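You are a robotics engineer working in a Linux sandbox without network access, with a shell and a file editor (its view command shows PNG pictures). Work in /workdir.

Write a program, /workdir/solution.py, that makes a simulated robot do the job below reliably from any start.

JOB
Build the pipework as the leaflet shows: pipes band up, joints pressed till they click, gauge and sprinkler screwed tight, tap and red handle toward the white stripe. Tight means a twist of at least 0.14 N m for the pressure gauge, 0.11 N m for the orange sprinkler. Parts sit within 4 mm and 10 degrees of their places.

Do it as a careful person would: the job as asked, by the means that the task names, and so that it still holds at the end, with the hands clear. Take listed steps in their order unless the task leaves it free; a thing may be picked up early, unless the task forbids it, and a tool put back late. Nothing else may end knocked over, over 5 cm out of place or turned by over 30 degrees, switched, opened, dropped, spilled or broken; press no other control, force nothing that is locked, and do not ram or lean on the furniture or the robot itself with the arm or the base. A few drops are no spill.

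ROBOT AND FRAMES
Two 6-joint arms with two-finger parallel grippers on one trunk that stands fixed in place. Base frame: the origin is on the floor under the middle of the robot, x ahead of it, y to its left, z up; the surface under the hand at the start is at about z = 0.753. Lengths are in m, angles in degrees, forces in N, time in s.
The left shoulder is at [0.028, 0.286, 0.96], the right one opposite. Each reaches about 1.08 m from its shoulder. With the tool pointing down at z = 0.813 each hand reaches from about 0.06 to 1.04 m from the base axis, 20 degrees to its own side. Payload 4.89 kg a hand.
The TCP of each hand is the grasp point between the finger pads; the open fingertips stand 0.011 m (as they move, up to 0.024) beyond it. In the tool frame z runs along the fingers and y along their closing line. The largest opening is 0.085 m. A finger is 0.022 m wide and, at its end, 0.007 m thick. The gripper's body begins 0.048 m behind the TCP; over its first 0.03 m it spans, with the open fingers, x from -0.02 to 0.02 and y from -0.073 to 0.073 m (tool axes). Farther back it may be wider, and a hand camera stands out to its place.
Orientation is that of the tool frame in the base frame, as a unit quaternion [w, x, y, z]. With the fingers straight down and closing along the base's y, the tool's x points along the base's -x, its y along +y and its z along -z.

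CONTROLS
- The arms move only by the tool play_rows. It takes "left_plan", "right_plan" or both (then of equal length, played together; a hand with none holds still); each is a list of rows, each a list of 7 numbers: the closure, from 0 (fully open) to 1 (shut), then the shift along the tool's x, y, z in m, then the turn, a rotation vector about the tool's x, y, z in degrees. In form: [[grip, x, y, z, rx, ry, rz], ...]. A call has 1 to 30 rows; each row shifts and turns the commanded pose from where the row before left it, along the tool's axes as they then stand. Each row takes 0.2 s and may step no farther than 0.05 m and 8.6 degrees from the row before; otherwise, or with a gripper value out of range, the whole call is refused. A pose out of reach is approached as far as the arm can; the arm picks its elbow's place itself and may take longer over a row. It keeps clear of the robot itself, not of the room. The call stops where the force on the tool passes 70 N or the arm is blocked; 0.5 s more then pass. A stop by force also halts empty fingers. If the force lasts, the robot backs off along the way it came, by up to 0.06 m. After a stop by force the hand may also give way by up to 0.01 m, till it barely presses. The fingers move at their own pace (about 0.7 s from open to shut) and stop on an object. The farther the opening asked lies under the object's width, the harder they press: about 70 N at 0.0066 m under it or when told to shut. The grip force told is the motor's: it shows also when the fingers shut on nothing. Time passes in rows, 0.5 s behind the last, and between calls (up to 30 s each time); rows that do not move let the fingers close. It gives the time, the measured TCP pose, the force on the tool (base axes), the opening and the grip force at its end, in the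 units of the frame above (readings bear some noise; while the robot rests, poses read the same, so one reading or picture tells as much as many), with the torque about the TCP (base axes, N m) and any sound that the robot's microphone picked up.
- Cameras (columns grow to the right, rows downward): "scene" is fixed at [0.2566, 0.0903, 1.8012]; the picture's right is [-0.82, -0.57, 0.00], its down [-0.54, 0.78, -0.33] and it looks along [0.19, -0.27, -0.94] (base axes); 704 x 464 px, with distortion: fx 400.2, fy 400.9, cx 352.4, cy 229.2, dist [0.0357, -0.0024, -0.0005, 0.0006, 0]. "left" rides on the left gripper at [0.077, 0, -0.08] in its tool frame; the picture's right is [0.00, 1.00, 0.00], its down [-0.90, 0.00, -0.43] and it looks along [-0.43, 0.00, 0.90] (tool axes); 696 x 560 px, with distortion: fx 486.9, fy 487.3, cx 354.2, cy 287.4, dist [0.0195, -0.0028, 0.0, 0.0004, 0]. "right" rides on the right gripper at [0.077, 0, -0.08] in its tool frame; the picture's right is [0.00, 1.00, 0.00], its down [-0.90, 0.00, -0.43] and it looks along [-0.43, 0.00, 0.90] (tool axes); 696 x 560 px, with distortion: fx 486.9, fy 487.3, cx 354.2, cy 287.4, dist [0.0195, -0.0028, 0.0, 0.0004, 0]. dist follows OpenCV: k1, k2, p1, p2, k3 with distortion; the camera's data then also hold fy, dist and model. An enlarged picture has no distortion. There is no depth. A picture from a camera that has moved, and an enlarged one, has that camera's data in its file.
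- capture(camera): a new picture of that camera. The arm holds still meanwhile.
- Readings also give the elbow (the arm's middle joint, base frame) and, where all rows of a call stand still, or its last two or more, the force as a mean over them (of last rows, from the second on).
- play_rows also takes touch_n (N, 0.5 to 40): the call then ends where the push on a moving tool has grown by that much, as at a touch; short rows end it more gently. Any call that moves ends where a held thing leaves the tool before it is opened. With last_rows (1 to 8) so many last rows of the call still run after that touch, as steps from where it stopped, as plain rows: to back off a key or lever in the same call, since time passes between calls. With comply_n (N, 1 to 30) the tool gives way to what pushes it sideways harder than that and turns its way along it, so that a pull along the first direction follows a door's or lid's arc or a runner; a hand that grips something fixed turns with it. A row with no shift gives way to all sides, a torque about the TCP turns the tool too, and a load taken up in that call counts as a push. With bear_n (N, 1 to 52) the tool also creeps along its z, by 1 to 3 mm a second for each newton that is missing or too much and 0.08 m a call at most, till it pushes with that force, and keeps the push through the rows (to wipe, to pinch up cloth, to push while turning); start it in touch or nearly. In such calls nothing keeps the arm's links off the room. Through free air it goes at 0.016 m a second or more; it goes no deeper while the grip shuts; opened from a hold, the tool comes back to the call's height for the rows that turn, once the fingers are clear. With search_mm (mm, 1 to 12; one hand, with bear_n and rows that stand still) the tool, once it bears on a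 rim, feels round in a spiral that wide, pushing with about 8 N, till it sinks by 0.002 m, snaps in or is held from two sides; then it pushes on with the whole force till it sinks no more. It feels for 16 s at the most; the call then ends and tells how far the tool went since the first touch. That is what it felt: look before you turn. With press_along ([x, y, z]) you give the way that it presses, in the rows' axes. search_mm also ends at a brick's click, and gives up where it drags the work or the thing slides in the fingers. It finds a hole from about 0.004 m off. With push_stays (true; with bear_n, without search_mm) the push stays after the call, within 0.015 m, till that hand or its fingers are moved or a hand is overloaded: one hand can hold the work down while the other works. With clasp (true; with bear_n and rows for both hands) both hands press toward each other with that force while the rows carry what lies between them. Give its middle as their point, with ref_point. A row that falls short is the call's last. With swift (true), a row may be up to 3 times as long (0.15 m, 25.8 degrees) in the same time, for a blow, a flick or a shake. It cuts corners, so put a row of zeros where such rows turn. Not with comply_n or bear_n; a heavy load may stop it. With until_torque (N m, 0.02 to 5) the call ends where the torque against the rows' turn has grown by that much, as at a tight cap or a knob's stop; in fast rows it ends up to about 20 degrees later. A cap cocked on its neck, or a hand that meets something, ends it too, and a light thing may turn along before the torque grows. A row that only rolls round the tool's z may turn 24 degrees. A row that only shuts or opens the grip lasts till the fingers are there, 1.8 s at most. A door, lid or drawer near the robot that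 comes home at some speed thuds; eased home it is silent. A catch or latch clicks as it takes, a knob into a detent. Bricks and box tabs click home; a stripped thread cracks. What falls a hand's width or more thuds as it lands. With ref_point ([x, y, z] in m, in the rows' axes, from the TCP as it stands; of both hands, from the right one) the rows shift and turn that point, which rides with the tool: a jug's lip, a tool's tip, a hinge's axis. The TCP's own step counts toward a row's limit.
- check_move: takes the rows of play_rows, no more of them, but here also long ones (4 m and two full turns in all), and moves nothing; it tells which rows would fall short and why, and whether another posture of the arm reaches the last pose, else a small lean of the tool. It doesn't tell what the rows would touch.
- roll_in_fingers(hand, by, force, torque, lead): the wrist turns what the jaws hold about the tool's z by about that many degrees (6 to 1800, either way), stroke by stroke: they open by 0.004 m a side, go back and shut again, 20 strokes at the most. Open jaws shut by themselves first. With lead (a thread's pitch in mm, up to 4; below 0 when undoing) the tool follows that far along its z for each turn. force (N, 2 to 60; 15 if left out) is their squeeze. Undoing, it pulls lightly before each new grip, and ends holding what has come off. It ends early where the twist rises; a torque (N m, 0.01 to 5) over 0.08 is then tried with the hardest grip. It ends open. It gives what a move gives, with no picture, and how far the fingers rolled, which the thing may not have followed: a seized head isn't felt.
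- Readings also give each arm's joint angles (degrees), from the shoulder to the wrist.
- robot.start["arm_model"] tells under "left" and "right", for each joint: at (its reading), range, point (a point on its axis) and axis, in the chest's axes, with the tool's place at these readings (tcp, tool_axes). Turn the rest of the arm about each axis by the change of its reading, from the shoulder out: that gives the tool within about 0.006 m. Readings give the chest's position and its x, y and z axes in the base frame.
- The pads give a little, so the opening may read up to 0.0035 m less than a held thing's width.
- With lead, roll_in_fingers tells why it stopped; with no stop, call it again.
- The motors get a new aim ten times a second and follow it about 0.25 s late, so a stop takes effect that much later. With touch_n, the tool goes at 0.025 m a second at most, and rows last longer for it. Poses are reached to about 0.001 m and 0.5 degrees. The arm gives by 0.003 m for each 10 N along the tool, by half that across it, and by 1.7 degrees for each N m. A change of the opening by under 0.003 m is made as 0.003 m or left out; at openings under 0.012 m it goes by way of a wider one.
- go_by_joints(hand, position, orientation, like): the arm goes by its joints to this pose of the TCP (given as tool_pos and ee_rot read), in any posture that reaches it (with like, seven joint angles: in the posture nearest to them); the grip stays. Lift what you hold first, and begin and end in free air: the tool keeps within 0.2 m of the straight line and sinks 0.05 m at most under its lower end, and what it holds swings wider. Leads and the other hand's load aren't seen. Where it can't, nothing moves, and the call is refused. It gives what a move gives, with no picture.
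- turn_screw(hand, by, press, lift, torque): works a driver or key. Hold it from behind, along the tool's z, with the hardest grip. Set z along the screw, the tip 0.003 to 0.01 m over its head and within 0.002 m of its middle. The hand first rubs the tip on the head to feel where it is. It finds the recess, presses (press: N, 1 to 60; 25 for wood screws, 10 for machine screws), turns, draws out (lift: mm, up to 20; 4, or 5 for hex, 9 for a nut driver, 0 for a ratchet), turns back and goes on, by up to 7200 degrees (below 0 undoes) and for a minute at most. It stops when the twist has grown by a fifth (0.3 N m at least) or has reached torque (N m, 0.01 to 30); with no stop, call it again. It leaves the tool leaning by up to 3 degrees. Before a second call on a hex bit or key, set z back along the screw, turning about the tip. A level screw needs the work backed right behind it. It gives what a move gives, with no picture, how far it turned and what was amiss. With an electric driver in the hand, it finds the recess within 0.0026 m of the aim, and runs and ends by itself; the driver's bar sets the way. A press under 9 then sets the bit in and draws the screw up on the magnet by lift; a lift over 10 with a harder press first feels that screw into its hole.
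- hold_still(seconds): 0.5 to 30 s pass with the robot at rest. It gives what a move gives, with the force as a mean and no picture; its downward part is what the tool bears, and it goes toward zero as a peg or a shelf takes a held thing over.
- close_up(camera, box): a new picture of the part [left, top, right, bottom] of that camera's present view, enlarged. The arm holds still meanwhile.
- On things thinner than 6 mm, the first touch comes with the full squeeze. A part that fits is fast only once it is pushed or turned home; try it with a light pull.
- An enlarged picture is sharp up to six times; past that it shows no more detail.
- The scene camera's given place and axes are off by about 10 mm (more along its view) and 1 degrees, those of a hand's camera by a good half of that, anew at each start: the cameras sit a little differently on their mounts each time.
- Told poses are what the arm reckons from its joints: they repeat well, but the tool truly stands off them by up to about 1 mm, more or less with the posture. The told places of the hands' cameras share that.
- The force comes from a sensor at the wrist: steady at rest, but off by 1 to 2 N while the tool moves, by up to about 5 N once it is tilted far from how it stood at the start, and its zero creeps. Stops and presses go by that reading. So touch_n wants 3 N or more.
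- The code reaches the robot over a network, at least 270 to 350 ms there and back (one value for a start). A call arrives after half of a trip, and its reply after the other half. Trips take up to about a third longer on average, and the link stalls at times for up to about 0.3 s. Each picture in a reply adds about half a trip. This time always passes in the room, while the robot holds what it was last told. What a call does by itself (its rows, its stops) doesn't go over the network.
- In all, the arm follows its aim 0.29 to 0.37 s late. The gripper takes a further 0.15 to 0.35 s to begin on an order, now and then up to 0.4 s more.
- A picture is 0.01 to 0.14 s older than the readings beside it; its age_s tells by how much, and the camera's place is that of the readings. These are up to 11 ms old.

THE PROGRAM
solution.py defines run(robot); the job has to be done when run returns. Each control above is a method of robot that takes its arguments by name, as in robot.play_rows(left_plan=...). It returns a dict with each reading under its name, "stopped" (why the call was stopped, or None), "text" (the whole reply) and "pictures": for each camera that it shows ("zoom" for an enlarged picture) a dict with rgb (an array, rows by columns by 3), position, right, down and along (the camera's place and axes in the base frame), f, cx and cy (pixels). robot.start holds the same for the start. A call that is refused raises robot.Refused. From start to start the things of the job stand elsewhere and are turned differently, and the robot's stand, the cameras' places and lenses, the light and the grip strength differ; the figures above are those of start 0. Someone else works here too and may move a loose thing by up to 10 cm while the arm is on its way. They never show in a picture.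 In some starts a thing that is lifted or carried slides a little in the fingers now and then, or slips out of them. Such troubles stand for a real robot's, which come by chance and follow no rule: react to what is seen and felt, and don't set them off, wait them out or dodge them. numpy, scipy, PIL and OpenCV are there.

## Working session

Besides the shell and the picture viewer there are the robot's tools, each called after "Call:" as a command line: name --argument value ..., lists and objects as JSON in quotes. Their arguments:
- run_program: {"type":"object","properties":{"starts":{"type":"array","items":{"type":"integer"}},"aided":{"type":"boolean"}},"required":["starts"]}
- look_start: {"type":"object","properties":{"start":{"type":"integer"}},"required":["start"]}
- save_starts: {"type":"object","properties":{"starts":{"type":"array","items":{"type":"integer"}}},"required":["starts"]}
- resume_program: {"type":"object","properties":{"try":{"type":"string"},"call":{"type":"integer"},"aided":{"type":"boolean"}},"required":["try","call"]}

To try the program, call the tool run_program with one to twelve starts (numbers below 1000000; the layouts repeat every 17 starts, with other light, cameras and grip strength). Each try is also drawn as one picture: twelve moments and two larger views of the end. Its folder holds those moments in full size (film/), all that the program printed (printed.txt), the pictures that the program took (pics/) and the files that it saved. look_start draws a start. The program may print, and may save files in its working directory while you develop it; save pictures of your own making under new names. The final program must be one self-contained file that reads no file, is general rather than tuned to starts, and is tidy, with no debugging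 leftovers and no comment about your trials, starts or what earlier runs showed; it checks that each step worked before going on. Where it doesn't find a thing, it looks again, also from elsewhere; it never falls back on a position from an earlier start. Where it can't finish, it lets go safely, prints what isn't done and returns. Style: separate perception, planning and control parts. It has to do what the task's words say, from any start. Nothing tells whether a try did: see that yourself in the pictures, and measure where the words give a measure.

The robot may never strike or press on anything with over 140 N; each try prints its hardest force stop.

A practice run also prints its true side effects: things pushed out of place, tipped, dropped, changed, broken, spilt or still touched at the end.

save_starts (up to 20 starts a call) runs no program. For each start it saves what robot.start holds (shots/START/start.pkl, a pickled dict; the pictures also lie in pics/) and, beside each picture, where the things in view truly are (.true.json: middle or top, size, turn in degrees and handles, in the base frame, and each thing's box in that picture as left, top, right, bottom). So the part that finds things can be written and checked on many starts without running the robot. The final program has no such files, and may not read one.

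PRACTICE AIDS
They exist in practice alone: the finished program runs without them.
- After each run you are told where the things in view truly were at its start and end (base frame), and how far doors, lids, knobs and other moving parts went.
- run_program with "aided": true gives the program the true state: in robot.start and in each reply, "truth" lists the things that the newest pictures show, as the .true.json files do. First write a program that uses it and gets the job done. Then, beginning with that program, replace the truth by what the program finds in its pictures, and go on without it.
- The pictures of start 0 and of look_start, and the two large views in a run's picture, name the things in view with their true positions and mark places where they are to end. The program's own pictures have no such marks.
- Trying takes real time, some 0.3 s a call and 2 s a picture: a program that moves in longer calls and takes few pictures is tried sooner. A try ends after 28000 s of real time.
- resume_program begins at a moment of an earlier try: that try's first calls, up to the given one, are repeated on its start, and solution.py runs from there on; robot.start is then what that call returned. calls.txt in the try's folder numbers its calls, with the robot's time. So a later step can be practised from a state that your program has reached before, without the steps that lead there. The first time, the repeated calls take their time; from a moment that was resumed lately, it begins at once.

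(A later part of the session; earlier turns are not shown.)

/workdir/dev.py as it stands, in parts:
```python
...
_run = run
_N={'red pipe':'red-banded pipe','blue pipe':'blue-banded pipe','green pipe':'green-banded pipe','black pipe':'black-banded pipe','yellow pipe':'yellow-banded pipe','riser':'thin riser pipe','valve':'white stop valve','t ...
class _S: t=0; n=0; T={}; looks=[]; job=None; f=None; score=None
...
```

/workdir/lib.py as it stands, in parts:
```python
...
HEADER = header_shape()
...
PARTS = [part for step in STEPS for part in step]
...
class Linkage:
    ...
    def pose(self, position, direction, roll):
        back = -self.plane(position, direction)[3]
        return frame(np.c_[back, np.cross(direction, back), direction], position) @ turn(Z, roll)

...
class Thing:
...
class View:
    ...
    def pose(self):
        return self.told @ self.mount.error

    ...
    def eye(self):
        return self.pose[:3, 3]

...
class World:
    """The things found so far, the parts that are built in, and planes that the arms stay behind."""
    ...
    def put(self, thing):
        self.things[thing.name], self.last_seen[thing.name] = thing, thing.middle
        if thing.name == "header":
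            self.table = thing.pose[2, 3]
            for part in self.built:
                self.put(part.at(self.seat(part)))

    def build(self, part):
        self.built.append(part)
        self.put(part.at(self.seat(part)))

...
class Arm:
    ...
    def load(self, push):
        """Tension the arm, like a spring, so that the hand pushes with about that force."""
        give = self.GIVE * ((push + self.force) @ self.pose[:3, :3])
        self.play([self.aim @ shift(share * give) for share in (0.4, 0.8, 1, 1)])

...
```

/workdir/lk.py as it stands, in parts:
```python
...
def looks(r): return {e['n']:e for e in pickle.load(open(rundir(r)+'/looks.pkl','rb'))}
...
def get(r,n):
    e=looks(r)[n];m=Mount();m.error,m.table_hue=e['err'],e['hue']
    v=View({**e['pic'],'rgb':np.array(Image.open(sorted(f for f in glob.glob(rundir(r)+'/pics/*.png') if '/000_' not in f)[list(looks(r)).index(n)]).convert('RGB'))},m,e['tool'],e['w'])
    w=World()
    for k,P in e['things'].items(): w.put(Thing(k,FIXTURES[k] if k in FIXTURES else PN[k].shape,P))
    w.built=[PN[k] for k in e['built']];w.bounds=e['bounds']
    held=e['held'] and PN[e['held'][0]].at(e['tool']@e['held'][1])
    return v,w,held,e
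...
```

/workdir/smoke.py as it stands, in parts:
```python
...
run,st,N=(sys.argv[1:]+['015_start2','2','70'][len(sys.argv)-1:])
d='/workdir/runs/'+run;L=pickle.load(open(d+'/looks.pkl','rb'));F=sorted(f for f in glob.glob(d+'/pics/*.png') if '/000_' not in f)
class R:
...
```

```bash
cd /workdir && for f in runs/02[01]_*/log.txt; do echo $f; awk '/put_on sprinkler/{p=1} p&&/put_on|touch_n|search_mm|bear_n|by.: 1800/{print} /by.: 1800/{p=0}' $f | sed -E "s/ +/ /g; s/stopped in row ([0-9]+) .[a-z]+ hand.:/STOP\1/; s/the force on the tool changed.*tool got/touch/; s/'//g; s/ T \[[^]]*\]//" | cut -c1-100; done
```

```text
runs/020_start170/log.txt
runs/020_start171/log.txt
328 809 put_on sprinkler home tcp z 1002.5
334 820 . r 6 {touch_n: 5} [665.8 64.7 1011.4] j6 -138 w29.3 F [-0 -0 1] STOP5 touch 
335 828 . r 4 {bear_n: 10, search_mm: 4} [663.2 65.3 1005.1] j6 -138 w28.9 F [0 -0 1] STOP4 it sank 
336 832 . r 15 {bear_n: 6} [666.5 66.3 1004.6] j6 -18 w29.3 F [5 1 5] 
344 847 . r 8 {touch_n: 6} [667.2 64.7 1005.6] j6 -19 w38.8 F [0 0 0] 
345 907 . r 0 {by: 1800, force: 10, torque: 0.06, lead: 1.8} [666.4 64.1 1001.8] j6 150 w44.1 F [-0 
runs/020_start174/log.txt
293 723 put_on sprinkler home tcp z 1010.6
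297 732 . r 6 {touch_n: 5} [647.0 -55.7 1015.1] j6 0 w30.0 F [0 0 1] STOP6 touch 
298 736 . r 15 {bear_n: 6} [645.1 -57.8 1014.7] j6 119 w30.0 F [-0 1 4] 
305 752 . r 8 {touch_n: 6} [644.7 -55.9 1012.9] j6 1 w38.4 F [-0 0 0] 
306 827 . r 0 {by: 1800, force: 10, torque: 0.06, lead: 1.8} [646.3 -55.8 1008.4] j6 -14 w43.7 F [-1
runs/020_start175/log.txt
348 831 put_on sprinkler home tcp z 1014.1
352 840 . r 6 {touch_n: 5} [595.1 98.1 1018.8] j6 -137 w29.6 F [-1 0 1] STOP6 touch 
353 844 . r 15 {bear_n: 6} [594.8 97.7 1018.3] j6 -17 w29.6 F [-3 2 6] 
360 856 . r 8 {touch_n: 6} [594.4 97.5 1017.4] j6 -16 w39.1 F [0 0 0] 
361 930 . r 0 {by: 1800, force: 10, torque: 0.06, lead: 1.8} [593.9 98.6 1013.3] j6 25 w44.1 F [-0 0
runs/020_start176/log.txt
runs/020_start177/log.txt
302 758 put_on sprinkler home tcp z 1001.9
306 767 . r 6 {touch_n: 5} [636.9 -39.6 1007.2] j6 0 w29.2 F [1 -1 -0] STOP6 touch 
307 771 . r 15 {bear_n: 6} [637.2 -39.5 1006.7] j6 119 w29.2 F [0 -0 3] 
314 787 . r 8 {touch_n: 6} [636.9 -39.9 1005.8] j6 0 w39.1 F [0 -0 -0] 
315 848 . r 0 {by: 1800, force: 10, torque: 0.06, lead: 1.8} [636.2 -39.8 1001.9] j6 150 w44.5 F [0 
runs/020_start178/log.txt
runs/020_start179/log.txt
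runs/020_start180/log.txt
341 847 put_on sprinkler home tcp z 999.3
345 856 . r 6 {touch_n: 5} [547.2 146.6 1006.5] j6 -121 w30.0 F [-1 1 1] STOP5 touch 
346 873 . r 4 {bear_n: 10, search_mm: 4} [548.3 146.4 1002.2] j6 -121 w30.0 F [-8 4 9] 
350 883 . r 15 {bear_n: 6} [547.9 146.5 1001.7] j6 -0 w29.6 F [-3 5 6] 
358 897 . r 8 {touch_n: 6} [546.2 146.8 1002.0] j6 -1 w39.1 F [-0 0 -0] 
359 957 . r 0 {by: 1800, force: 10, torque: 0.06, lead: 1.8} [546.7 146.8 998.6] j6 149 w44.5 F [-1 
runs/020_start182/log.txt
337 779 put_on sprinkler home tcp z 1006.1
342 789 . r 6 {touch_n: 5} [668.1 40.2 1012.7] j6 -17 w29.9 F [0 -0 0] STOP5 touch 
343 793 . r 15 {bear_n: 6} [667.6 38.4 1012.3] j6 102 w29.9 F [-1 0 5] 
350 808 . r 8 {touch_n: 6} [667.4 39.1 1010.5] j6 -3 w38.7 F [-0 0 0] 
351 886 . r 0 {by: 1800, force: 10, torque: 0.06, lead: 1.8} [666.9 39.3 1005.8] j6 -20 w45.2 F [-1 
runs/020_start183/log.txt
runs/020_start186/log.txt
335 796 put_on sprinkler home tcp z 1003.5
339 805 . r 6 {touch_n: 5} [616.5 75.8 1008.6] j6 -115 w29.5 F [0 0 1] STOP6 touch 
340 809 . r 15 {bear_n: 6} [620.1 76.1 1007.9] j6 3 w29.5 F [-2 0 6] 
347 821 . r 8 {touch_n: 6} [618.2 75.5 1007.6] j6 4 w38.9 F [1 -1 -0] 
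348 895 . r 0 {by: 1800, force: 10, torque: 0.06, lead: 1.8} [618.8 75.7 1004.6] j6 -16 w44.6 F [1 0
runs/021_start187/log.txt
runs/021_start189/log.txt
284 703 put_on sprinkler home tcp z 1008.9
289 717 . r 6 {touch_n: 5} [489.5 91.4 1015.2] j6 6 w29.2 F [-1 -0 -1] STOP5 touch 
290 721 . r 15 {bear_n: 6} [489.3 90.2 1014.4] j6 125 w29.2 F [1 1 5] 
297 737 . r 8 {touch_n: 6} [488.8 90.7 1013.0] j6 6 w38.9 F [-0 -0 0] 
298 815 . r 0 {by: 1800, force: 10, torque: 0.06, lead: 1.8} [488.9 90.7 1009.0] j6 -5 w44.6 F [0 -1
runs/021_start190/log.txt
364 896 put_on sprinkler home tcp z 995.6
369 907 . r 6 {touch_n: 5} [503.7 -19.1 1004.9] j6 -135 w29.7 F [-2 0 -0] STOP5 touch 
370 925 . r 4 {bear_n: 10, search_mm: 4} [497.6 -22.3 1002.3] j6 -135 w29.7 F [8 5 9] 
374 935 . r 15 {bear_n: 6} [499.3 -20.2 1001.4] j6 -14 w29.7 F [6 5 7] 
384 954 . r 8 {touch_n: 6} [503.4 -19.6 1000.1] j6 -15 w39.3 F [-0 -2 0] 
385 1015 . r 0 {by: 1800, force: 10, torque: 0.06, lead: 1.8} [503.2 -19.3 996.5] j6 155 w44.1 F [-1
runs/021_start191/log.txt
312 744 put_on sprinkler home tcp z 1007.1
316 753 . r 6 {touch_n: 5} [645.1 -53.4 1015.2] j6 0 w30.0 F [-1 0 0] STOP5 touch 
317 771 . r 4 {bear_n: 10, search_mm: 4} [642.3 -59.2 1015.8] j6 -0 w30.0 F [9 3 7] 
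321 780 . r 15 {bear_n: 6} [642.9 -59.4 1014.6] j6 119 w30.0 F [5 -0 5] 
329 798 . r 8 {touch_n: 6} [645.0 -58.7 1011.2] j6 -0 w39.6 F [-1 -1 0] 
330 873 . r 0 {by: 1800, force: 10, torque: 0.06, lead: 1.8} [643.8 -59.4 1008.2] j6 -15 w43.5 F [-0
runs/021_start193/log.txt
334 796 put_on sprinkler home tcp z 1006.8
338 805 . r 6 {touch_n: 5} [731.3 -117.2 1017.0] j6 -12 w29.7 F [-1 -0 -0] STOP4 touch 
339 823 . r 4 {bear_n: 10, search_mm: 4} [731.6 -117.5 1015.8] j6 -12 w29.7 F [-1 1 7] 
347 842 put_on sprinkler home tcp z 1006.1
351 848 . r 6 {touch_n: 5} [728.6 -117.9 1016.7] j6 -148 w29.7 F [-1 -1 -1] STOP4 touch 
352 866 . r 4 {bear_n: 10, search_mm: 4} [725.9 -117.2 1015.8] j6 -147 w29.7 F [11 -3 7] 
363 886 put_on sprinkler home tcp z 1006.7
367 892 . r 6 {touch_n: 5} [731.0 -117.4 1015.8] j6 2 w29.7 F [-1 0 0] STOP5 touch 
368 909 . r 4 {bear_n: 10, search_mm: 4} [728.6 -119.1 1015.5] j6 3 w29.7 F [7 5 7] 
372 919 . r 15 {bear_n: 6} [728.0 -119.0 1015.0] j6 122 w29.7 F [3 1 6] 
379 935 . r 8 {touch_n: 6} [729.4 -118.6 1014.0] j6 2 w39.2 F [-1 0 0] 
380 998 . r 0 {by: 1800, force: 10, torque: 0.06, lead: 1.8} [729.3 -118.2 1011.1] j6 152 w44.4 F [-
runs/021_start195/log.txt
346 873 put_on sprinkler home tcp z 995.8
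351 886 . r 6 {touch_n: 5} [705.1 -224.4 1004.0] j6 7 w29.9 F [-0 -0 1] STOP5 touch 
352 904 . r 4 {bear_n: 10, search_mm: 4} [705.0 -225.1 1003.8] j6 7 w29.9 F [3 4 9] 
354 910 . r 15 {bear_n: 6} [704.6 -225.3 1003.2] j6 126 w29.6 F [1 4 4] 
362 928 . r 8 {touch_n: 6} [704.9 -224.3 1001.9] j6 7 w38.8 F [0 -0 -0] 
363 1004 . r 0 {by: 1800, force: 10, torque: 0.06, lead: 1.8} [705.4 -223.8 996.9] j6 -5 w44.9 F [-0
runs/021_start196/log.txt
348 841 put_on sprinkler home tcp z 1000.0
352 850 . r 6 {touch_n: 5} [584.8 106.0 1007.1] j6 -144 w29.1 F [-0 -0 1] STOP5 touch 
353 868 . r 4 {bear_n: 10, search_mm: 4} [584.9 105.2 1006.8] j6 -144 w29.1 F [2 4 9] 
355 873 . r 15 {bear_n: 6} [586.2 106.7 1006.4] j6 -24 w29.1 F [3 5 5] 
363 887 . r 8 {touch_n: 6} [586.4 107.3 1005.8] j6 -25 w39.5 F [0 0 -0] 
364 959 . r 0 {by: 1800, force: 10, torque: 0.06, lead: 1.8} [586.6 106.5 1002.3] j6 16 w43.7 F [0 0
runs/021_start198/log.txt
332 770 put_on sprinkler home tcp z 1006.0
336 779 . r 6 {touch_n: 5} [592.3 118.4 1012.5] j6 2 w30.1 F [2 2 -0] STOP5 touch 
337 782 . r 15 {bear_n: 6} [591.1 117.2 1012.0] j6 122 w30.1 F [2 -2 4] 
344 799 . r 8 {touch_n: 6} [590.7 118.4 1012.1] j6 2 w39.7 F [0 0 -0] 
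345 876 . r 0 {by: 1800, force: 10, torque: 0.06, lead: 1.8} [591.1 118.3 1009.8] j6 -8 w43.7 F [0 -
runs/021_start200/log.txt
340 804 put_on sprinkler home tcp z 1007.2
344 813 . l 6 {touch_n: 5} [686.7 170.8 1014.3] j6 4 w29.5 F [2 -0 1] STOP5 touch 
345 817 . l 15 {bear_n: 6} [685.4 168.6 1013.6] j6 -114 w29.5 F [-0 2 6] 
352 833 . l 8 {touch_n: 6} [685.5 169.4 1012.4] j6 4 w39.7 F [-0 -0 0] 
353 905 . l 0 {by: 1800, force: 10, torque: 0.06, lead: 1.8} [685.5 170.5 1009.1] j6 18 w43.7 F [-1 
runs/021_start201/log.txt
```

```bash
cd /workdir && export OMP_NUM_THREADS=1 && python3 - <<'E'
from lib import *
w=World();w.put(Thing('header',HEADER,np.eye(4)))
print(w['header'].middle)
for p in PARTS:
    w.build(p);print(p.name,round((w[p.name].middle-w['header'].middle)[2]*1e3,1),round(w[p.name].pose[2,3]*1e3,1))
import pickle,glob
for d in sorted(glob.glob('runs/02[01]_*')):
    try: L=pickle.load(open(d+'/looks.pkl','rb'))
    except: continue
    s=[];last=None
    for e in L:
        T=e['T']
        if 'orange sprinkler' in T and 'pipe header' in T and not e['held']:
            v=round((T['orange sprinkler']['centre'][2]-T['pipe header']['centre'][2])*1e3)
            k=(v,T['pipe header'].get('turn',T['pipe header'].get('yaw')))
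            if v>200 and k!=last: s.append((e['n'],)+k);last=k
    print(d,s)
print(T['pipe header'])
E
```

```text
[0.    0.    0.033]
red pipe 51.6 44.6
blue pipe 46.6 44.6
green pipe 66.6 44.6
black pipe 59.1 44.6
valve 104.6 106.6
socket 82.7 96.6
reducer 125.6 136.6
cap 101.6 121.6
gauge 108.7 122.2
yellow pipe 147.6 150.6
riser 167.1 162.6
sprinkler 211.5 226.6
tap 192.6 192.6
runs/020_start170 []
runs/020_start171 [(342, 219, -87.0), (360, 214, -87.0)]
runs/020_start174 [(303, 219, 50.0), (319, 214, 50.0)]
runs/020_start175 [(358, 218, 95.0), (375, 213, 95.0)]
runs/020_start176 []
runs/020_start177 [(312, 219, 142.0), (329, 214, 142.0)]
runs/020_start178 []
runs/020_start179 []
runs/020_start180 [(356, 218, 175.0), (372, 214, 175.0)]
runs/020_start182 [(348, 219, 14.0), (366, 214, 14.0)]
runs/020_start183 []
runs/020_start186 [(345, 219, -138.0), (364, 214, -138.0)]
runs/021_start187 []
runs/021_start189 [(295, 219, 77.0), (306, 214, 77.0)]
runs/021_start190 [(382, 219, 119.0), (397, 214, 119.0)]
runs/021_start191 [(327, 219, 49.0), (339, 214, 49.0), (378, 214, 46.0), (397, 214, 44.0), (417, 214, 41.0), (436, 214, 39.0), (455, 214, 37.0)]
runs/021_start193 [(377, 219, -33.0), (390, 214, -33.0)]
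runs/021_start195 [(360, 219, -46.0), (372, 214, -46.0)]
runs/021_start196 [(361, 219, -60.0), (376, 214, -60.0)]
runs/021_start198 [(342, 219, 153.0), (353, 214, 153.0)]
runs/021_start200 [(350, 219, -6.0), (362, 214, -6.0)]
runs/021_start201 []
{'name': 'pipe header', 'centre': [0.662, 0.041, 0.789], 'size': [0.3, 0.11, 0.063], 'yaw': 13.0, 'tilt': 0, 'foot_top_z': [0.757, 0.82]}
```

```bash
cd /workdir && W=190 ./lg 021_start193 328 392; grep -h "build " runs/021_start19[01358]/log.txt | awk '{$1="";$2="";print}' | sort | tr '\n' ';' | sed 's/  build//g; s/misfit//g'
```

```text
328 782 confirm sprinkler True 0.48 [568.4 -433.0 774.2] t1 err[-0.6 0 2.2] T0
328 782 find_loose sprinkler True 0.48 [568.4 -433.0 774.2] t1 err[-0.6 0 2.2] T0
328 782 pick sprinkler right merit 2.4 slant 0 w 29.2 open 43
329 788 . r 21 [569.0 -432.5 826.6] j6 -17 w43.1 F [-1 0 0] T [-0.02 -0.03 -0.02] 
330 788 confirm sprinkler True 0.51 [568.1 -433.9 774.2] t0 err[-0.9 -0.9 2.2] T0
331 790 . r 2 [567.9 -433.5 820.9] j6 -17 w43.1 F [0 0 0] T [0.02 0 -0.02] 
332 792 . r 8 {touch_n: 6} [568.3 -433.5 783.1] j6 -17 w43.1 F [0 0 0] T [0.05 -0.07 -0.03] 
333 794 . r 2 [568.3 -433.5 783.2] j6 -17 w29.7 F [0 0 1] T [0.04 -0.01 -0.02] 
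334 796 . r 4 [568.3 -433.5 811.2] j6 -17 w29.7 F [0 1 -1] T [-0.04 -0.02 -0.03] 
334 796 put_on sprinkler home tcp z 1006.8
335 801 . r 20 [728.9 -117.0 1039.6] j6 -13 w29.7 F [-1 0 -1] T [-0.05 -0.14 -0.04] 
336 801 in hand sprinkler 0.48 mid[0.2 0 -0.6] foot[-0.5 0.1 -0.6] rot[-0.2 -2.2 0] [728.7 -117.5 1031.2] t2 err[-0.3 -1.5 2.2] T0
336 801 confirm header True 0.59 [697.7 -97.1 786.3] t0 err[-1.3 -0.1 0.3] T0
336 801 sight_base [1.6 1.2 0 0 0 0]
337 804 . r 3 [731.2 -117.2 1022.0] j6 -12 w29.7 F [-1 0 0] T [-0.03 -0.09 -0.03] 
338 805 . r 6 {touch_n: 5} [731.3 -117.2 1017.0] j6 -12 w29.7 F [-1 0 0] T [-0.04 0.03 -0.03] STOP4 touch 
339 823 . r 4 {bear_n: 10, search_mm: 4} [731.6 -117.5 1015.8] j6 -12 w29.7 F [-1 1 7] T [0.09 0.02 -0.02] 
339 823 recover SETBACK the sprinkler did not find its way onto the riser
340 824 . r 4 [731.8 -117.7 1015.9] j6 -12 w29.7 F [-2 0 1] T [0.12 0.01 -0.04] 
341 826 . r 4 [732.4 -117.9 1045.3] j6 -12 w29.7 F [1 1 -1] T [-0.14 0.01 -0.02] 
341 826 take_stock [732 -118 1045]
342 831 . r 19 [723.0 -63.4 1044.1] j6 97 w29.7 F [1 0 0] T [0.02 0.05 -0.03] 
344 836 . r 18 [679.7 -137.4 1043.9] j6 -6 w29.7 F [1 0 0] T [-0.07 0.01 0] 
346 842 . r 24 [785.4 -137.6 1043.6] j6 -148 w29.7 F [1 0 0] T [-0.05 0.04 -0.04] 
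347 842 confirm header True 0.52 [697.8 -97.3 786.3] t0 err[-1.2 -0.3 0.3] T0
347 842 put_on sprinkler home tcp z 1006.1
348 845 . r 3 [727.7 -117.7 1039.2] j6 -147 w29.7 F [1 0 0] T [-0.03 0.07 -0.03] 
349 845 in hand sprinkler 0.48 mid[-0.1 -0.3 0.5] foot[0.4 -0.3 0.5] rot[-0.1 1.6 0] [728.5 -117.3 1030.3] t2 err[-0.5 0.7 1.3] T1
349 845 confirm header True 0.59 [698.1 -97.8 786.3] t0 err[-0.9 -0.8 0.3] T0
349 845 sight_base [-1.2 0.6 0 0 0 0]
350 847 . r 3 [728.2 -117.8 1023.2] j6 -148 w29.7 F [1 0 0] T [-0.07 0.04 -0.04] 
351 848 . r 6 {touch_n: 5} [728.6 -117.9 1016.7] j6 -148 w29.7 F [-1 -1 -1] T [0.04 -0.15 -0.04] STOP4 touch 
352 866 . r 4 {bear_n: 10, search_mm: 4} [725.9 -117.2 1015.8] j6 -147 w29.7 F [11 -3 7] T [-0.12 -0.28 -0.04] 
352 866 recover SETBACK the sprinkler did not find its way onto the riser
353 868 . r 4 [726.2 -117.0 1015.8] j6 -147 w29.7 F [10 -3 1] T [-0.18 -0.31 -0.04] 
354 870 . r 4 [727.0 -117.5 1015.7] j6 -147 w29.7 F [7 -2 2] T [-0.12 -0.25 -0.03] 
355 872 . r 4 [727.3 -117.7 1015.7] j6 -147 w29.7 F [6 -1 0] T [-0.09 -0.21 -0.04] 
356 874 . r 4 [725.4 -117.0 1045.6] j6 -147 w29.7 F [0 -1 -1] T [0.07 0.04 -0.03] 
357 875 . r 2 [727.4 -117.3 1045.6] j6 -147 w29.7 F [-1 0 -1] T [-0.01 -0.03 -0.05] 
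357 875 take_stock [727 -117 1046]
358 877 . r 3 [780.5 -136.8 1044.4] j6 -148 w29.7 F [0 0 0] T [-0.07 -0.02 -0.03] 
360 881 . r 15 [717.7 -172.5 1043.7] j6 -69 w29.7 F [0 -1 0] T [0.04 0.06 -0.04] 
362 886 . r 15 [671.6 -117.1 1044.1] j6 15 w29.7 F [0 -1 0] T [0.03 0.09 -0.04] 
363 886 confirm header True 0.52 [697.8 -97.2 786.3] t0 err[-1.2 -0.2 0.3] T0
363 886 put_on sprinkler home tcp z 1006.7
364 888 . r 3 [729.2 -117.6 1039.7] j6 2 w29.7 F [-1 0 0] T [-0.05 -0.17 -0.03] 
365 888 in hand sprinkler 0.51 mid[0.2 0.2 -0.1] foot[-0.5 0.3 -0.1] rot[-0.2 -2.1 0] [728.8 -118.1 1030.9] t2 err[-0.2 -1.1 1.9] T0
365 888 confirm header True 0.60 [697.7 -97.3 786.3] t0 err[-1.3 -0.3 0.3] T0
365 888 sight_base [1.5 0.9 0 0 0 0]
366 890 . r 3 [731.4 -117.0 1022.3] j6 2 w29.7 F [0 -1 0] T [0.04 0.01 -0.03] 
367 892 . r 6 {touch_n: 5} [731.0 -117.4 1015.8] j6 2 w29.7 F [-1 0 0] T [-0.04 -0.10 -0.03] STOP5 touch 
368 909 . r 4 {bear_n: 10, search_mm: 4} [728.6 -119.1 1015.5] j6 3 w29.7 F [7 5 7] T [0.08 -0.14 -0.05] 
369 911 . r 4 [728.8 -118.9 1015.5] j6 3 w29.7 F [7 5 3] T [0.07 -0.20 -0.05] 
370 913 . r 4 [729.5 -118.5 1015.5] j6 3 w29.7 F [4 4 -1] T [-0.01 -0.15 -0.05] 
371 915 . r 4 [729.6 -118.4 1015.5] j6 3 w29.7 F [3 3 -1] T [0.04 -0.13 -0.05] 
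372 919 . r 15 {bear_n: 6} [728.0 -119.0 1015.0] j6 122 w29.7 F [3 1 6] T [-0.01 0.05 -0.03] 
373 920 . r 4 [728.4 -119.0 1015.0] j6 122 w29.7 F [1 3 3] T [0.11 0.08 -0.08] 
374 922 . r 2 [728.3 -119.8 1014.3] j6 122 w43.1 F [-1 0 0] T [0.03 -0.08 -0.02] 
375 924 . r 5 [728.1 -119.3 1059.6] j6 122 w43.1 F [0 0 0] T [0.02 0.01 -0.05] 
375 924 tighten sprinkler right
376 930 . r 25 [728.6 -118.3 1058.6] j6 3 w39.2 F [0 0 0] T [0.05 0.02 -0.03] 
377 930 confirm sprinkler True 0.51 [729.6 -118.6 1006.2] t0 err[-0.4 -0.6 1.2] T0
378 932 . r 2 [729.3 -118.3 1053.4] j6 2 w39.2 F [0 0 0] T [-0.01 0.05 -0.05] 
379 935 . r 8 {touch_n: 6} [729.4 -118.6 1014.0] j6 2 w39.2 F [-1 0 0] T [-0.04 -0.03 -0.02] 
380 998 . r 0 {by: 1800, force: 10, torque: 0.06, lead: 1.8} [729.3 -118.2 1011.1] j6 152 w44.4 F [0 0 0] T [0.01 -0.01 -0.04] 
381 1023 . r 0 {by: 1800, force: 10, torque: 0.06, lead: 1.8} [729.3 -118.1 1011.1] j6 56 w44.4 F [0 0 0] T [-0.01 0.08 -0.01] the twist at the wrist rose to the torque asked for 
382 1026 . r 10 [729.3 -118.2 1011.2] j6 2 w44.4 F [0 0 0] T [0.02 0.03 -0.03] 
383 1028 . r 2 [729.3 -118.2 1011.2] j6 2 w29.3 F [0 0 0] T [-0.01 0.03 -0.04] 
384 1029 . r 2 [729.3 -118.1 1011.2] j6 4 w29.3 F [0 0 0] T [-0.02 0.04 0.11] 
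385 1031 . r 2 [729.3 -118.1 1011.2] j6 6 w29.3 F [0 0 0] T [0.02 0.02 0.12] 
386 1032 . r 2 [729.3 -118.1 1011.2] j6 8 w29.3 F [0 0 0] T [-0.01 -0.05 0.14] 
387 1033 . r 2 [729.3 -118.1 1011.2] j6 10 w29.3 F [-1 0 0] T [-0.04 -0.10 0.17] 
388 1035 . r 2 [729.3 -118.1 1011.2] j6 10 w38.7 F [-1 0 0] T [-0.03 -0.10 -0.02] 
389 1037 . r 5 [729.5 -117.9 1055.9] j6 10 w38.7 F [-1 0 0] T [0 -0.09 -0.03] 
390 1037 confirm sprinkler True 0.49 [729.3 -118.1 1001.9] t1 err[-0.7 -0.1 1.9] T0
390 1037 recover SETBACK the sprinkler does not sit right
391 1039 . r 4 [729.6 -118.0 1085.8] j6 10 w38.7 F [0 1 -1] T [-0.08 0.01 -0.05] 
391 1039 take_stock [730 -118 1086]
392 1044 . r 20 [739.1 -62.8 1044.2] j6 117 w38.7 F [0 0 0] T [-0.07 0.01 -0.01] 
 black pipe  [0.1 0.3 0.1]; black pipe  [0.2 1.2 0.3]; black pipe  [0.3 1.8 0.3]; black pipe  [0.5 0.4 0.5]; black pipe  [0.8 1.1 0.3]; blue pipe  [0.0 1.0 0.4]; blue pipe  [0.1 0.4 0.2]; blue pipe  [0.2 0.1 0.3]; blue pipe  [0.2 0.6 0.5]; blue pipe  [0.4 0.0 0.2]; cap  [0.1 1.1 0.0]; cap  [0.3 0.2 0.1]; cap  [0.3 1.0 0.1]; cap  [0.4 1.2 0.1]; cap  [0.4 1.9 0.2]; gauge  [0.2 1.5 0.1]; gauge  [0.3 -0.5 0.3]; gauge  [0.4 1.0 0.2]; gauge  [0.6 1.0 0.1]; gauge  [0.9 2.0 0.1]; green pipe  [0.1 -0.0 0.2]; green pipe  [0.1 0.6 0.2]; green pipe  [0.2 0.5 0.1]; green pipe  [0.2 0.9 0.3]; green pipe  [0.4 0.7 0.4]; red pipe  [0.2 0.2 0.2]; red pipe  [0.3 0.3 0.3]; red pipe  [0.3 0.5 0.6]; red pipe  [0.5 1.1 0.5]; red pipe  [0.7 0.9 0.2]; reducer  [0.2 -0.4 0.3]; reducer  [0.3 1.3 0.4]; reducer  [0.4 1.1 0.4]; reducer  [0.8 0.6 0.4]; reducer  [0.8 1.4 0.5]; riser  [0.2 0.4 0.1]; riser  [0.3 0.3 0.1]; riser  [0.3 0.6 0.1]; riser  [0.5 0.1 0.3]; riser  [0.8 -0.3 0.0]; socket  [0.1 0.4 0.0]; socket  [0.1 1.0 0.2]; socket  [0.2 0.6 0.1]; socket  [0.3 -0.8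 0.3]; socket  [0.5 1.1 0.1]; sprinkler  [0.3 2.6 0.2]; sprinkler  [0.4 2.6 0.4]; sprinkler  [0.7 0.7 0.0]; sprinkler  [1.8 2.8 0.5]; tap  [0.3 1.6 0.3]; tap  [0.3 2.2 0.5]; tap  [0.4 2.2 0.5]; tap  [0.8 0.0 1.5]; valve  [0.3 0.9 0.5]; valve  [0.5 -0.6 0.5]; valve  [0.7 0.8 0.4]; valve  [1.0 2.1 0.3]; valve  [1.2 1.9 0.6]; yellow pipe  [0.1 0.7 0.6]; yellow pipe  [0.2 1.5 0.4]; yellow pipe  [0.3 0.4 0.5]; yellow pipe  [0.3 0.8 0.4]; yellow pipe  [0.5 0.5 0.5];
```

```bash
cd /workdir && export OMP_NUM_THREADS=1 && cat lk.py && python3 - <<'E'
import pickle
L=pickle.load(open('runs/021_start193/looks.pkl','rb'))
print([e['n'] for e in L if 300<e['n']<400])
for e in L:
    if e['n'] in (328,390): print(e['T']['orange sprinkler'],e['T'].get('thin riser pipe'),e['T'].get('pipe header'))
E
for p in "red pipe" "socket" "reducer" "sprinkler" "cap" "gauge" "valve" "tap" "riser" "header"; do echo -n "$p: "; grep -h "confirm $p True" runs/021_*/log.txt | grep " T0" | sed -E 's/.*err\[[^ ]+ [^ ]+ ([^]]+)\].*/\1/' | awk '{s+=$1;q+=$1*$1;n++}END{print n, s/n, sqrt(q/n-(s/n)^2)}'; done
```

```text
from meas import *
import glob,sys
from PIL import Image
np.set_printoptions(suppress=True,linewidth=200,precision=2)
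PN={p.name:p for p in PARTS}
NAMES={'red pipe':'red-banded pipe','blue pipe':'blue-banded pipe','green pipe':'green-banded pipe','black pipe':'black-banded pipe','yellow pipe':'yellow-banded pipe','riser':'thin riser pipe','valve':'white stop valve','tap':'elbow tap','gauge':'pressure gauge','cap':'pipe end cap','socket':'threaded socket','reducer':'white reducer','sprinkler':'orange sprinkler','header':'pipe header'}
def rundir(r): return sorted(glob.glob(f'/workdir/runs/{r}'))[-1]
@functools.cache
def looks(r): return {e['n']:e for e in pickle.load(open(rundir(r)+'/looks.pkl','rb'))}
def p6(E): return np.round(np.r_[E[:3,3]/MM,rotation_vector(E)],1)
def get(r,n):
    e=looks(r)[n];m=Mount();m.error,m.table_hue=e['err'],e['hue']
    v=View({**e['pic'],'rgb':np.array(Image.open(sorted(f for f in glob.glob(rundir(r)+'/pics/*.png') if '/000_' not in f)[list(looks(r)).index(n)]).convert('RGB'))},m,e['tool'],e['w'])
    w=World()
    for k,P in e['things'].items(): w.put(Thing(k,FIXTURES[k] if k in FIXTURES else PN[k].shape,P))
    w.built=[PN[k] for k in e['built']];w.bounds=e['bounds']
    held=e['held'] and PN[e['held'][0]].at(e['tool']@e['held'][1])
    return v,w,held,e
if __name__=='__main__':
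    # lk.py run:n[:name[:scale[:half]]] ...
    ims=[]
    for a in sys.argv[1:]:
        r,n,*x=a.split(':');v,w,h,e=get(r,int(n));ts=w.others()+([h] if h else [])
        if x and x[0]=='raw': ims.append(cv2.resize(draw(v,[]),None,fx=.7,fy=.7));continue
        if not x: ims.append(cv2.resize(draw(v,ts),None,fx=.7,fy=.7));continue
        t=h if x[0]=='h' else w[x[0].replace('_',' ')]
        ims.append(draw(v,ts,float(x[1]) if x[1:] else 1.5,(t.middle,int(x[2]) if x[2:] else 170)))
    cv2.imwrite('v/a.jpg',tile(ims,2 if ims[0].shape[1]>400 else 3))
[306, 318, 324, 326, 328, 330, 336, 343, 345, 347, 349, 359, 361, 363, 365, 377, 390, 394, 396, 399]
{'name': 'orange sprinkler', 'centre': [0.569, -0.433, 0.772], 'size': [0.03, 0.03, 0.036], 'yaw': -171.0, 'tilt': 0, 'foot_top_z': [0.754, 0.79]} {'name': 'thin riser pipe', 'centre': [0.73, -0.118, 0.955], 'size': [0.016, 0.016, 0.075], 'yaw': -108.0, 'tilt': 0, 'foot_top_z': [0.918, 0.993]} {'name': 'pipe header', 'centre': [0.699, -0.097, 0.786], 'size': [0.3, 0.11, 0.063], 'yaw': -33.0, 'tilt': 0, 'foot_top_z': [0.754, 0.817]}
{'name': 'orange sprinkler', 'centre': [0.73, -0.118, 1.0], 'size': [0.03, 0.03, 0.036], 'yaw': -152.0, 'tilt': 0, 'foot_top_z': [0.982, 1.018]} {'name': 'thin riser pipe', 'centre': [0.73, -0.118, 0.955], 'size': [0.016, 0.016, 0.075], 'yaw': -108.0, 'tilt': 0, 'foot_top_z': [0.918, 0.993]} {'name': 'pipe header', 'centre': [0.699, -0.097, 0.786], 'size': [0.3, 0.11, 0.063], 'yaw': -33.0, 'tilt': 0, 'foot_top_z': [0.754, 0.817]}
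red pipe: 20 -0.96 0.848175
socket: 21 -1.12857 0.866928
reducer: 18 -0.766667 0.704746
sprinkler: 101 0.665347 0.756678
cap: 21 -0.342857 0.81683
gauge: 59 -0.688136 0.66666
valve: 19 -0.436842 0.82921
tap: 6 -1.6 0.447214
riser: 16 -0.98125 0.557022
header: 155 0.635484 0.491311
```

```bash
cd /workdir && export OMP_NUM_THREADS=1 && rm -f v/a.jpg && python3 lk.py 021_start193:324:sprinkler:3:190 021_start193:328:sprinkler:3:190 021_start193:330:sprinkler:2.2:190 021_start193:390:sprinkler:2.2:190 021_start193:336:h:1.6:190 021_start193:396:sprinkler:4:190
```

```text
(no output)
```

View /workdir/v/a.jpg

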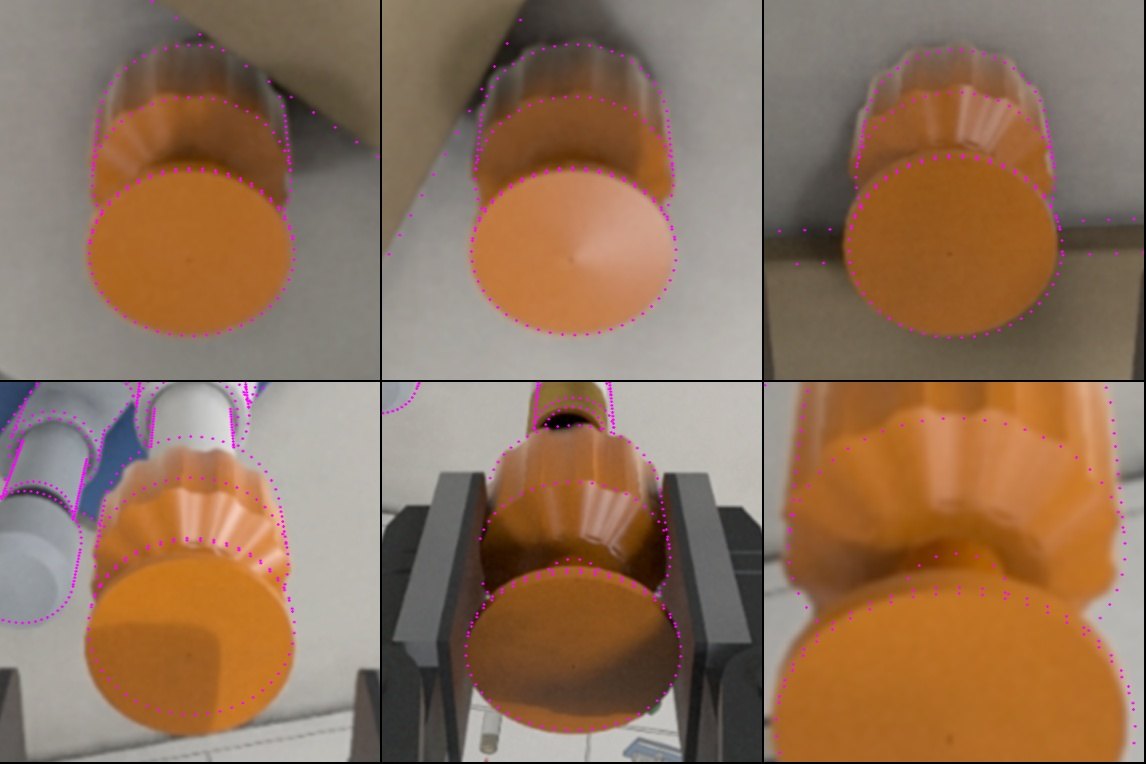

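```bash
cd /workdir && W=150 ./lg 021_start187 108 262 q | grep -v "confirm .* True"| head -70; W=190 ./lg 021_start187 125 140
```

```text
110 244 put_on valve home tcp z 927.1
112 247 in hand valve 0.53 mid[0.2 -0.2 0.9] foot[0.5 -0.1 1.0] rot[-0.1 0.6 0] [680.4 -96.7 928.4] t1 err[0.4 0.3 -0.6] T0
112 247 sight_base [0.1 -1.1 0 0 0 0]
118 257 recover SETBACK the valve does not sit right
119 260 take_stock [686 -102 987]
126 277 push_home valve right
141 307 build valve misfit [0.6 0.8 0.6]
141 307 pick cap right merit 6.6 slant 0 w 29.0 open 43
147 322 put_on cap home tcp z 902.0
149 325 in hand cap 0.55 mid[-0.1 -0.5 0.7] foot[-1.2 -0.5 0.7] rot[0 -4.9 0] [512.1 -244.8 926.4] t5 err[-0.9 -0.8 0.4] T0
151 327 in hand cap 0.63 mid[0 0 0.4] foot[0.1 0 0.4] rot[0 0.3 0] [512.1 -244.2 926.2] t0 err[-0.9 -0.2 0.2] T5
151 327 sight_base [0.1 0.1 0 0 0 0]
158 341 push_home cap right
166 355 build cap misfit [0.4 1.6 0.2]
166 355 examine socket
172 373 find_loose socket True 0.51 [450 -380.4 773.7] t60 err[0 -0.4 -1.3] T60
172 373 pick socket right merit 6.2 slant 60 w 30.3 open 44
178 385 set_down socket [510.9 -415.9 763.7] t0
181 399 in hand socket 0.27 mid[0.1 -0.6 2.7] foot[4.5 -0.8 7.9] rot[0.2 20.6 0.3] [512.7 -416.9 803.5] t21 err[2.7 -1.9 -1.5] T0
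183 402 in hand socket 0.28 mid[-0.1 0.1 0.7] foot[-0.3 0 0.5] rot[0.2 -1.0 0.2] [510.9 -416.2 804.6] t1 err[2.9 -1.2 -2.4] T20
187 410 pick socket right merit 6.7 slant 0 w 30.3 open 44
189 415 confirm socket False 0.08 [511.1 -416.3 782.8] t0 err[9.1 -6.3 -0.2] T0
189 415 recover SETBACK the socket is not where it was
190 417 take_stock [511 -416 866]
197 431 confirm socket False 0.08 [511.1 -416.3 782.8] t0 err[9.1 -6.3 -0.2] T0
197 431 find_in_holders socket False 0 
197 431 find_loose socket False 0.27 
197 431 search socket
197 431 take_stock [511 -416 783]
203 444 find_in_holders socket False 0 
203 444 find_loose socket False 0.28 
203 444 find_loose socket False 0.19 
203 444 take_stock [518 -539 780]
209 462 find_in_holders socket False 0 
209 462 find_loose socket False 0.27 
209 462 find_loose socket True 0.37 [364.6 -763.2 778.4] t56 err[-137.4 -353.2 -4.6] T0
209 462 examine reducer
215 481 find_loose reducer True 0.53 [442.2 -482.5 770.1] t77 err[0.2 -0.5 -0.9] T78
215 481 pick reducer right merit 4.7 slant 77 w 29.0 open 45
221 495 set_down reducer [512.1 -498.5 778.2] t90
223 500 in hand reducer 0.45 mid[0 -0.4 -0.1] foot[0 -0.5 0.1] rot[0 -0.4 -0.1] [509.1 -476.7 800.3] t89 err[1.1 -0.7 -0.7] T91
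227 508 examine reducer
234 525 find_loose reducer True 0.55 [509.3 -474.8 777.1] t97 err[0.3 -0.8 -0.9] T97
234 525 pick reducer right merit 6.6 slant 62 w 28.9 open 43
240 538 set_down reducer [475.8 -124.7 752.3] t0
243 548 in hand reducer 0.47 mid[0 0.2 -0.1] foot[0.1 0 0.1] rot[0.3 0.3 0.6] [475.5 -125.0 795.8] t1 err[-0.5 -1.0 -0.2] T1
248 558 pick reducer right merit 7.0 slant 0 w 23.0 open 37
254 570 put_on reducer home tcp z 939.7
256 573 in hand reducer 0.64 mid[0 -0.4 0.4] foot[0.1 -0.3 0.4] rot[-0.2 0.1 0] [570.1 -197.1 950] t0 err[0.1 -0.1 0] T0
256 573 sight_base [0.3 0.1 0 0 0 0]
125 277 . r 28 [712.7 -150.4 1042.6] j6 -107 w85.3 F [0 0 0] T [0 -0.01 0] 
126 277 confirm header True 0.46 [599.4 -173.6 784.8] t0 err[0.4 -0.6 0.8] T0
126 277 confirm valve True 0.50 [680.7 -95.3 891.9] t1 err[0.7 -0.3 -0.1] T0
126 277 push_home valve right
127 280 . r 3 [686.7 -103.3 969.0] j6 -113 w11.5 F [0 0 1] T [0.06 0 0] 
128 282 . r 6 {touch_n: 10} [687.2 -103.2 946.9] j6 -113 w11.5 F [-1 0 6] T [-0.03 0.02 0] 
129 284 . r 4 [687.4 -103.6 946.2] j6 -113 w12.0 F [-3 -2 19] T [-0.03 0.16 0] 
130 286 . r 4 [687.1 -103.5 946.1] j6 -113 w12.0 F [-2 -2 29] T [-0.05 0.16 -0.01] 
131 287 . r 4 [687.2 -103.5 946.1] j6 -113 w12.4 F [-3 -2 37] T [-0.09 0.26 0] 
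132 289 . r 4 [686.9 -103.8 946.0] j6 -113 w12.8 F [-4 -2 47] T [-0.01 0.26 -0.01] 
133 292 . r 4 [686.7 -103.5 944.8] j6 -113 w22.5 F [-7 -4 55] T [0 0.37 0] 
134 294 . r 4 [686.3 -103.8 945.8] j6 -113 w11.5 F [-5 -3 61] T [0.01 0.41 0] 
135 296 . r 4 [685.5 -104.4 944.9] j6 -113 w20.4 F [-6 -5 62] T [-0.04 0.16 0.02] 
136 298 . r 4 [684.8 -104.5 946.0] j6 -113 w8.0 F [-3 -2 61] T [-0.09 0.36 0] 
137 301 . r 4 [683.7 -106.2 945.6] j6 -113 w13.2 F [1 0 13] T [0 0 -0.03] 
138 303 . r 4 [683.7 -105.5 946.6] j6 -113 w11.5 F [0 0 0] T [0.07 0.01 0] STOP4 the held thing left the tool; the commanded pose is now the measured one 
139 305 . r 3 [683.4 -105.4 961.7] j6 -113 w11.5 F [0 0 0] T [0.02 -0.01 -0.02] 
140 307 . r 2 [683.4 -105.4 961.7] j6 -113 w84.8 F [0 0 0] T [0.08 -0.03 -0.02] 
```

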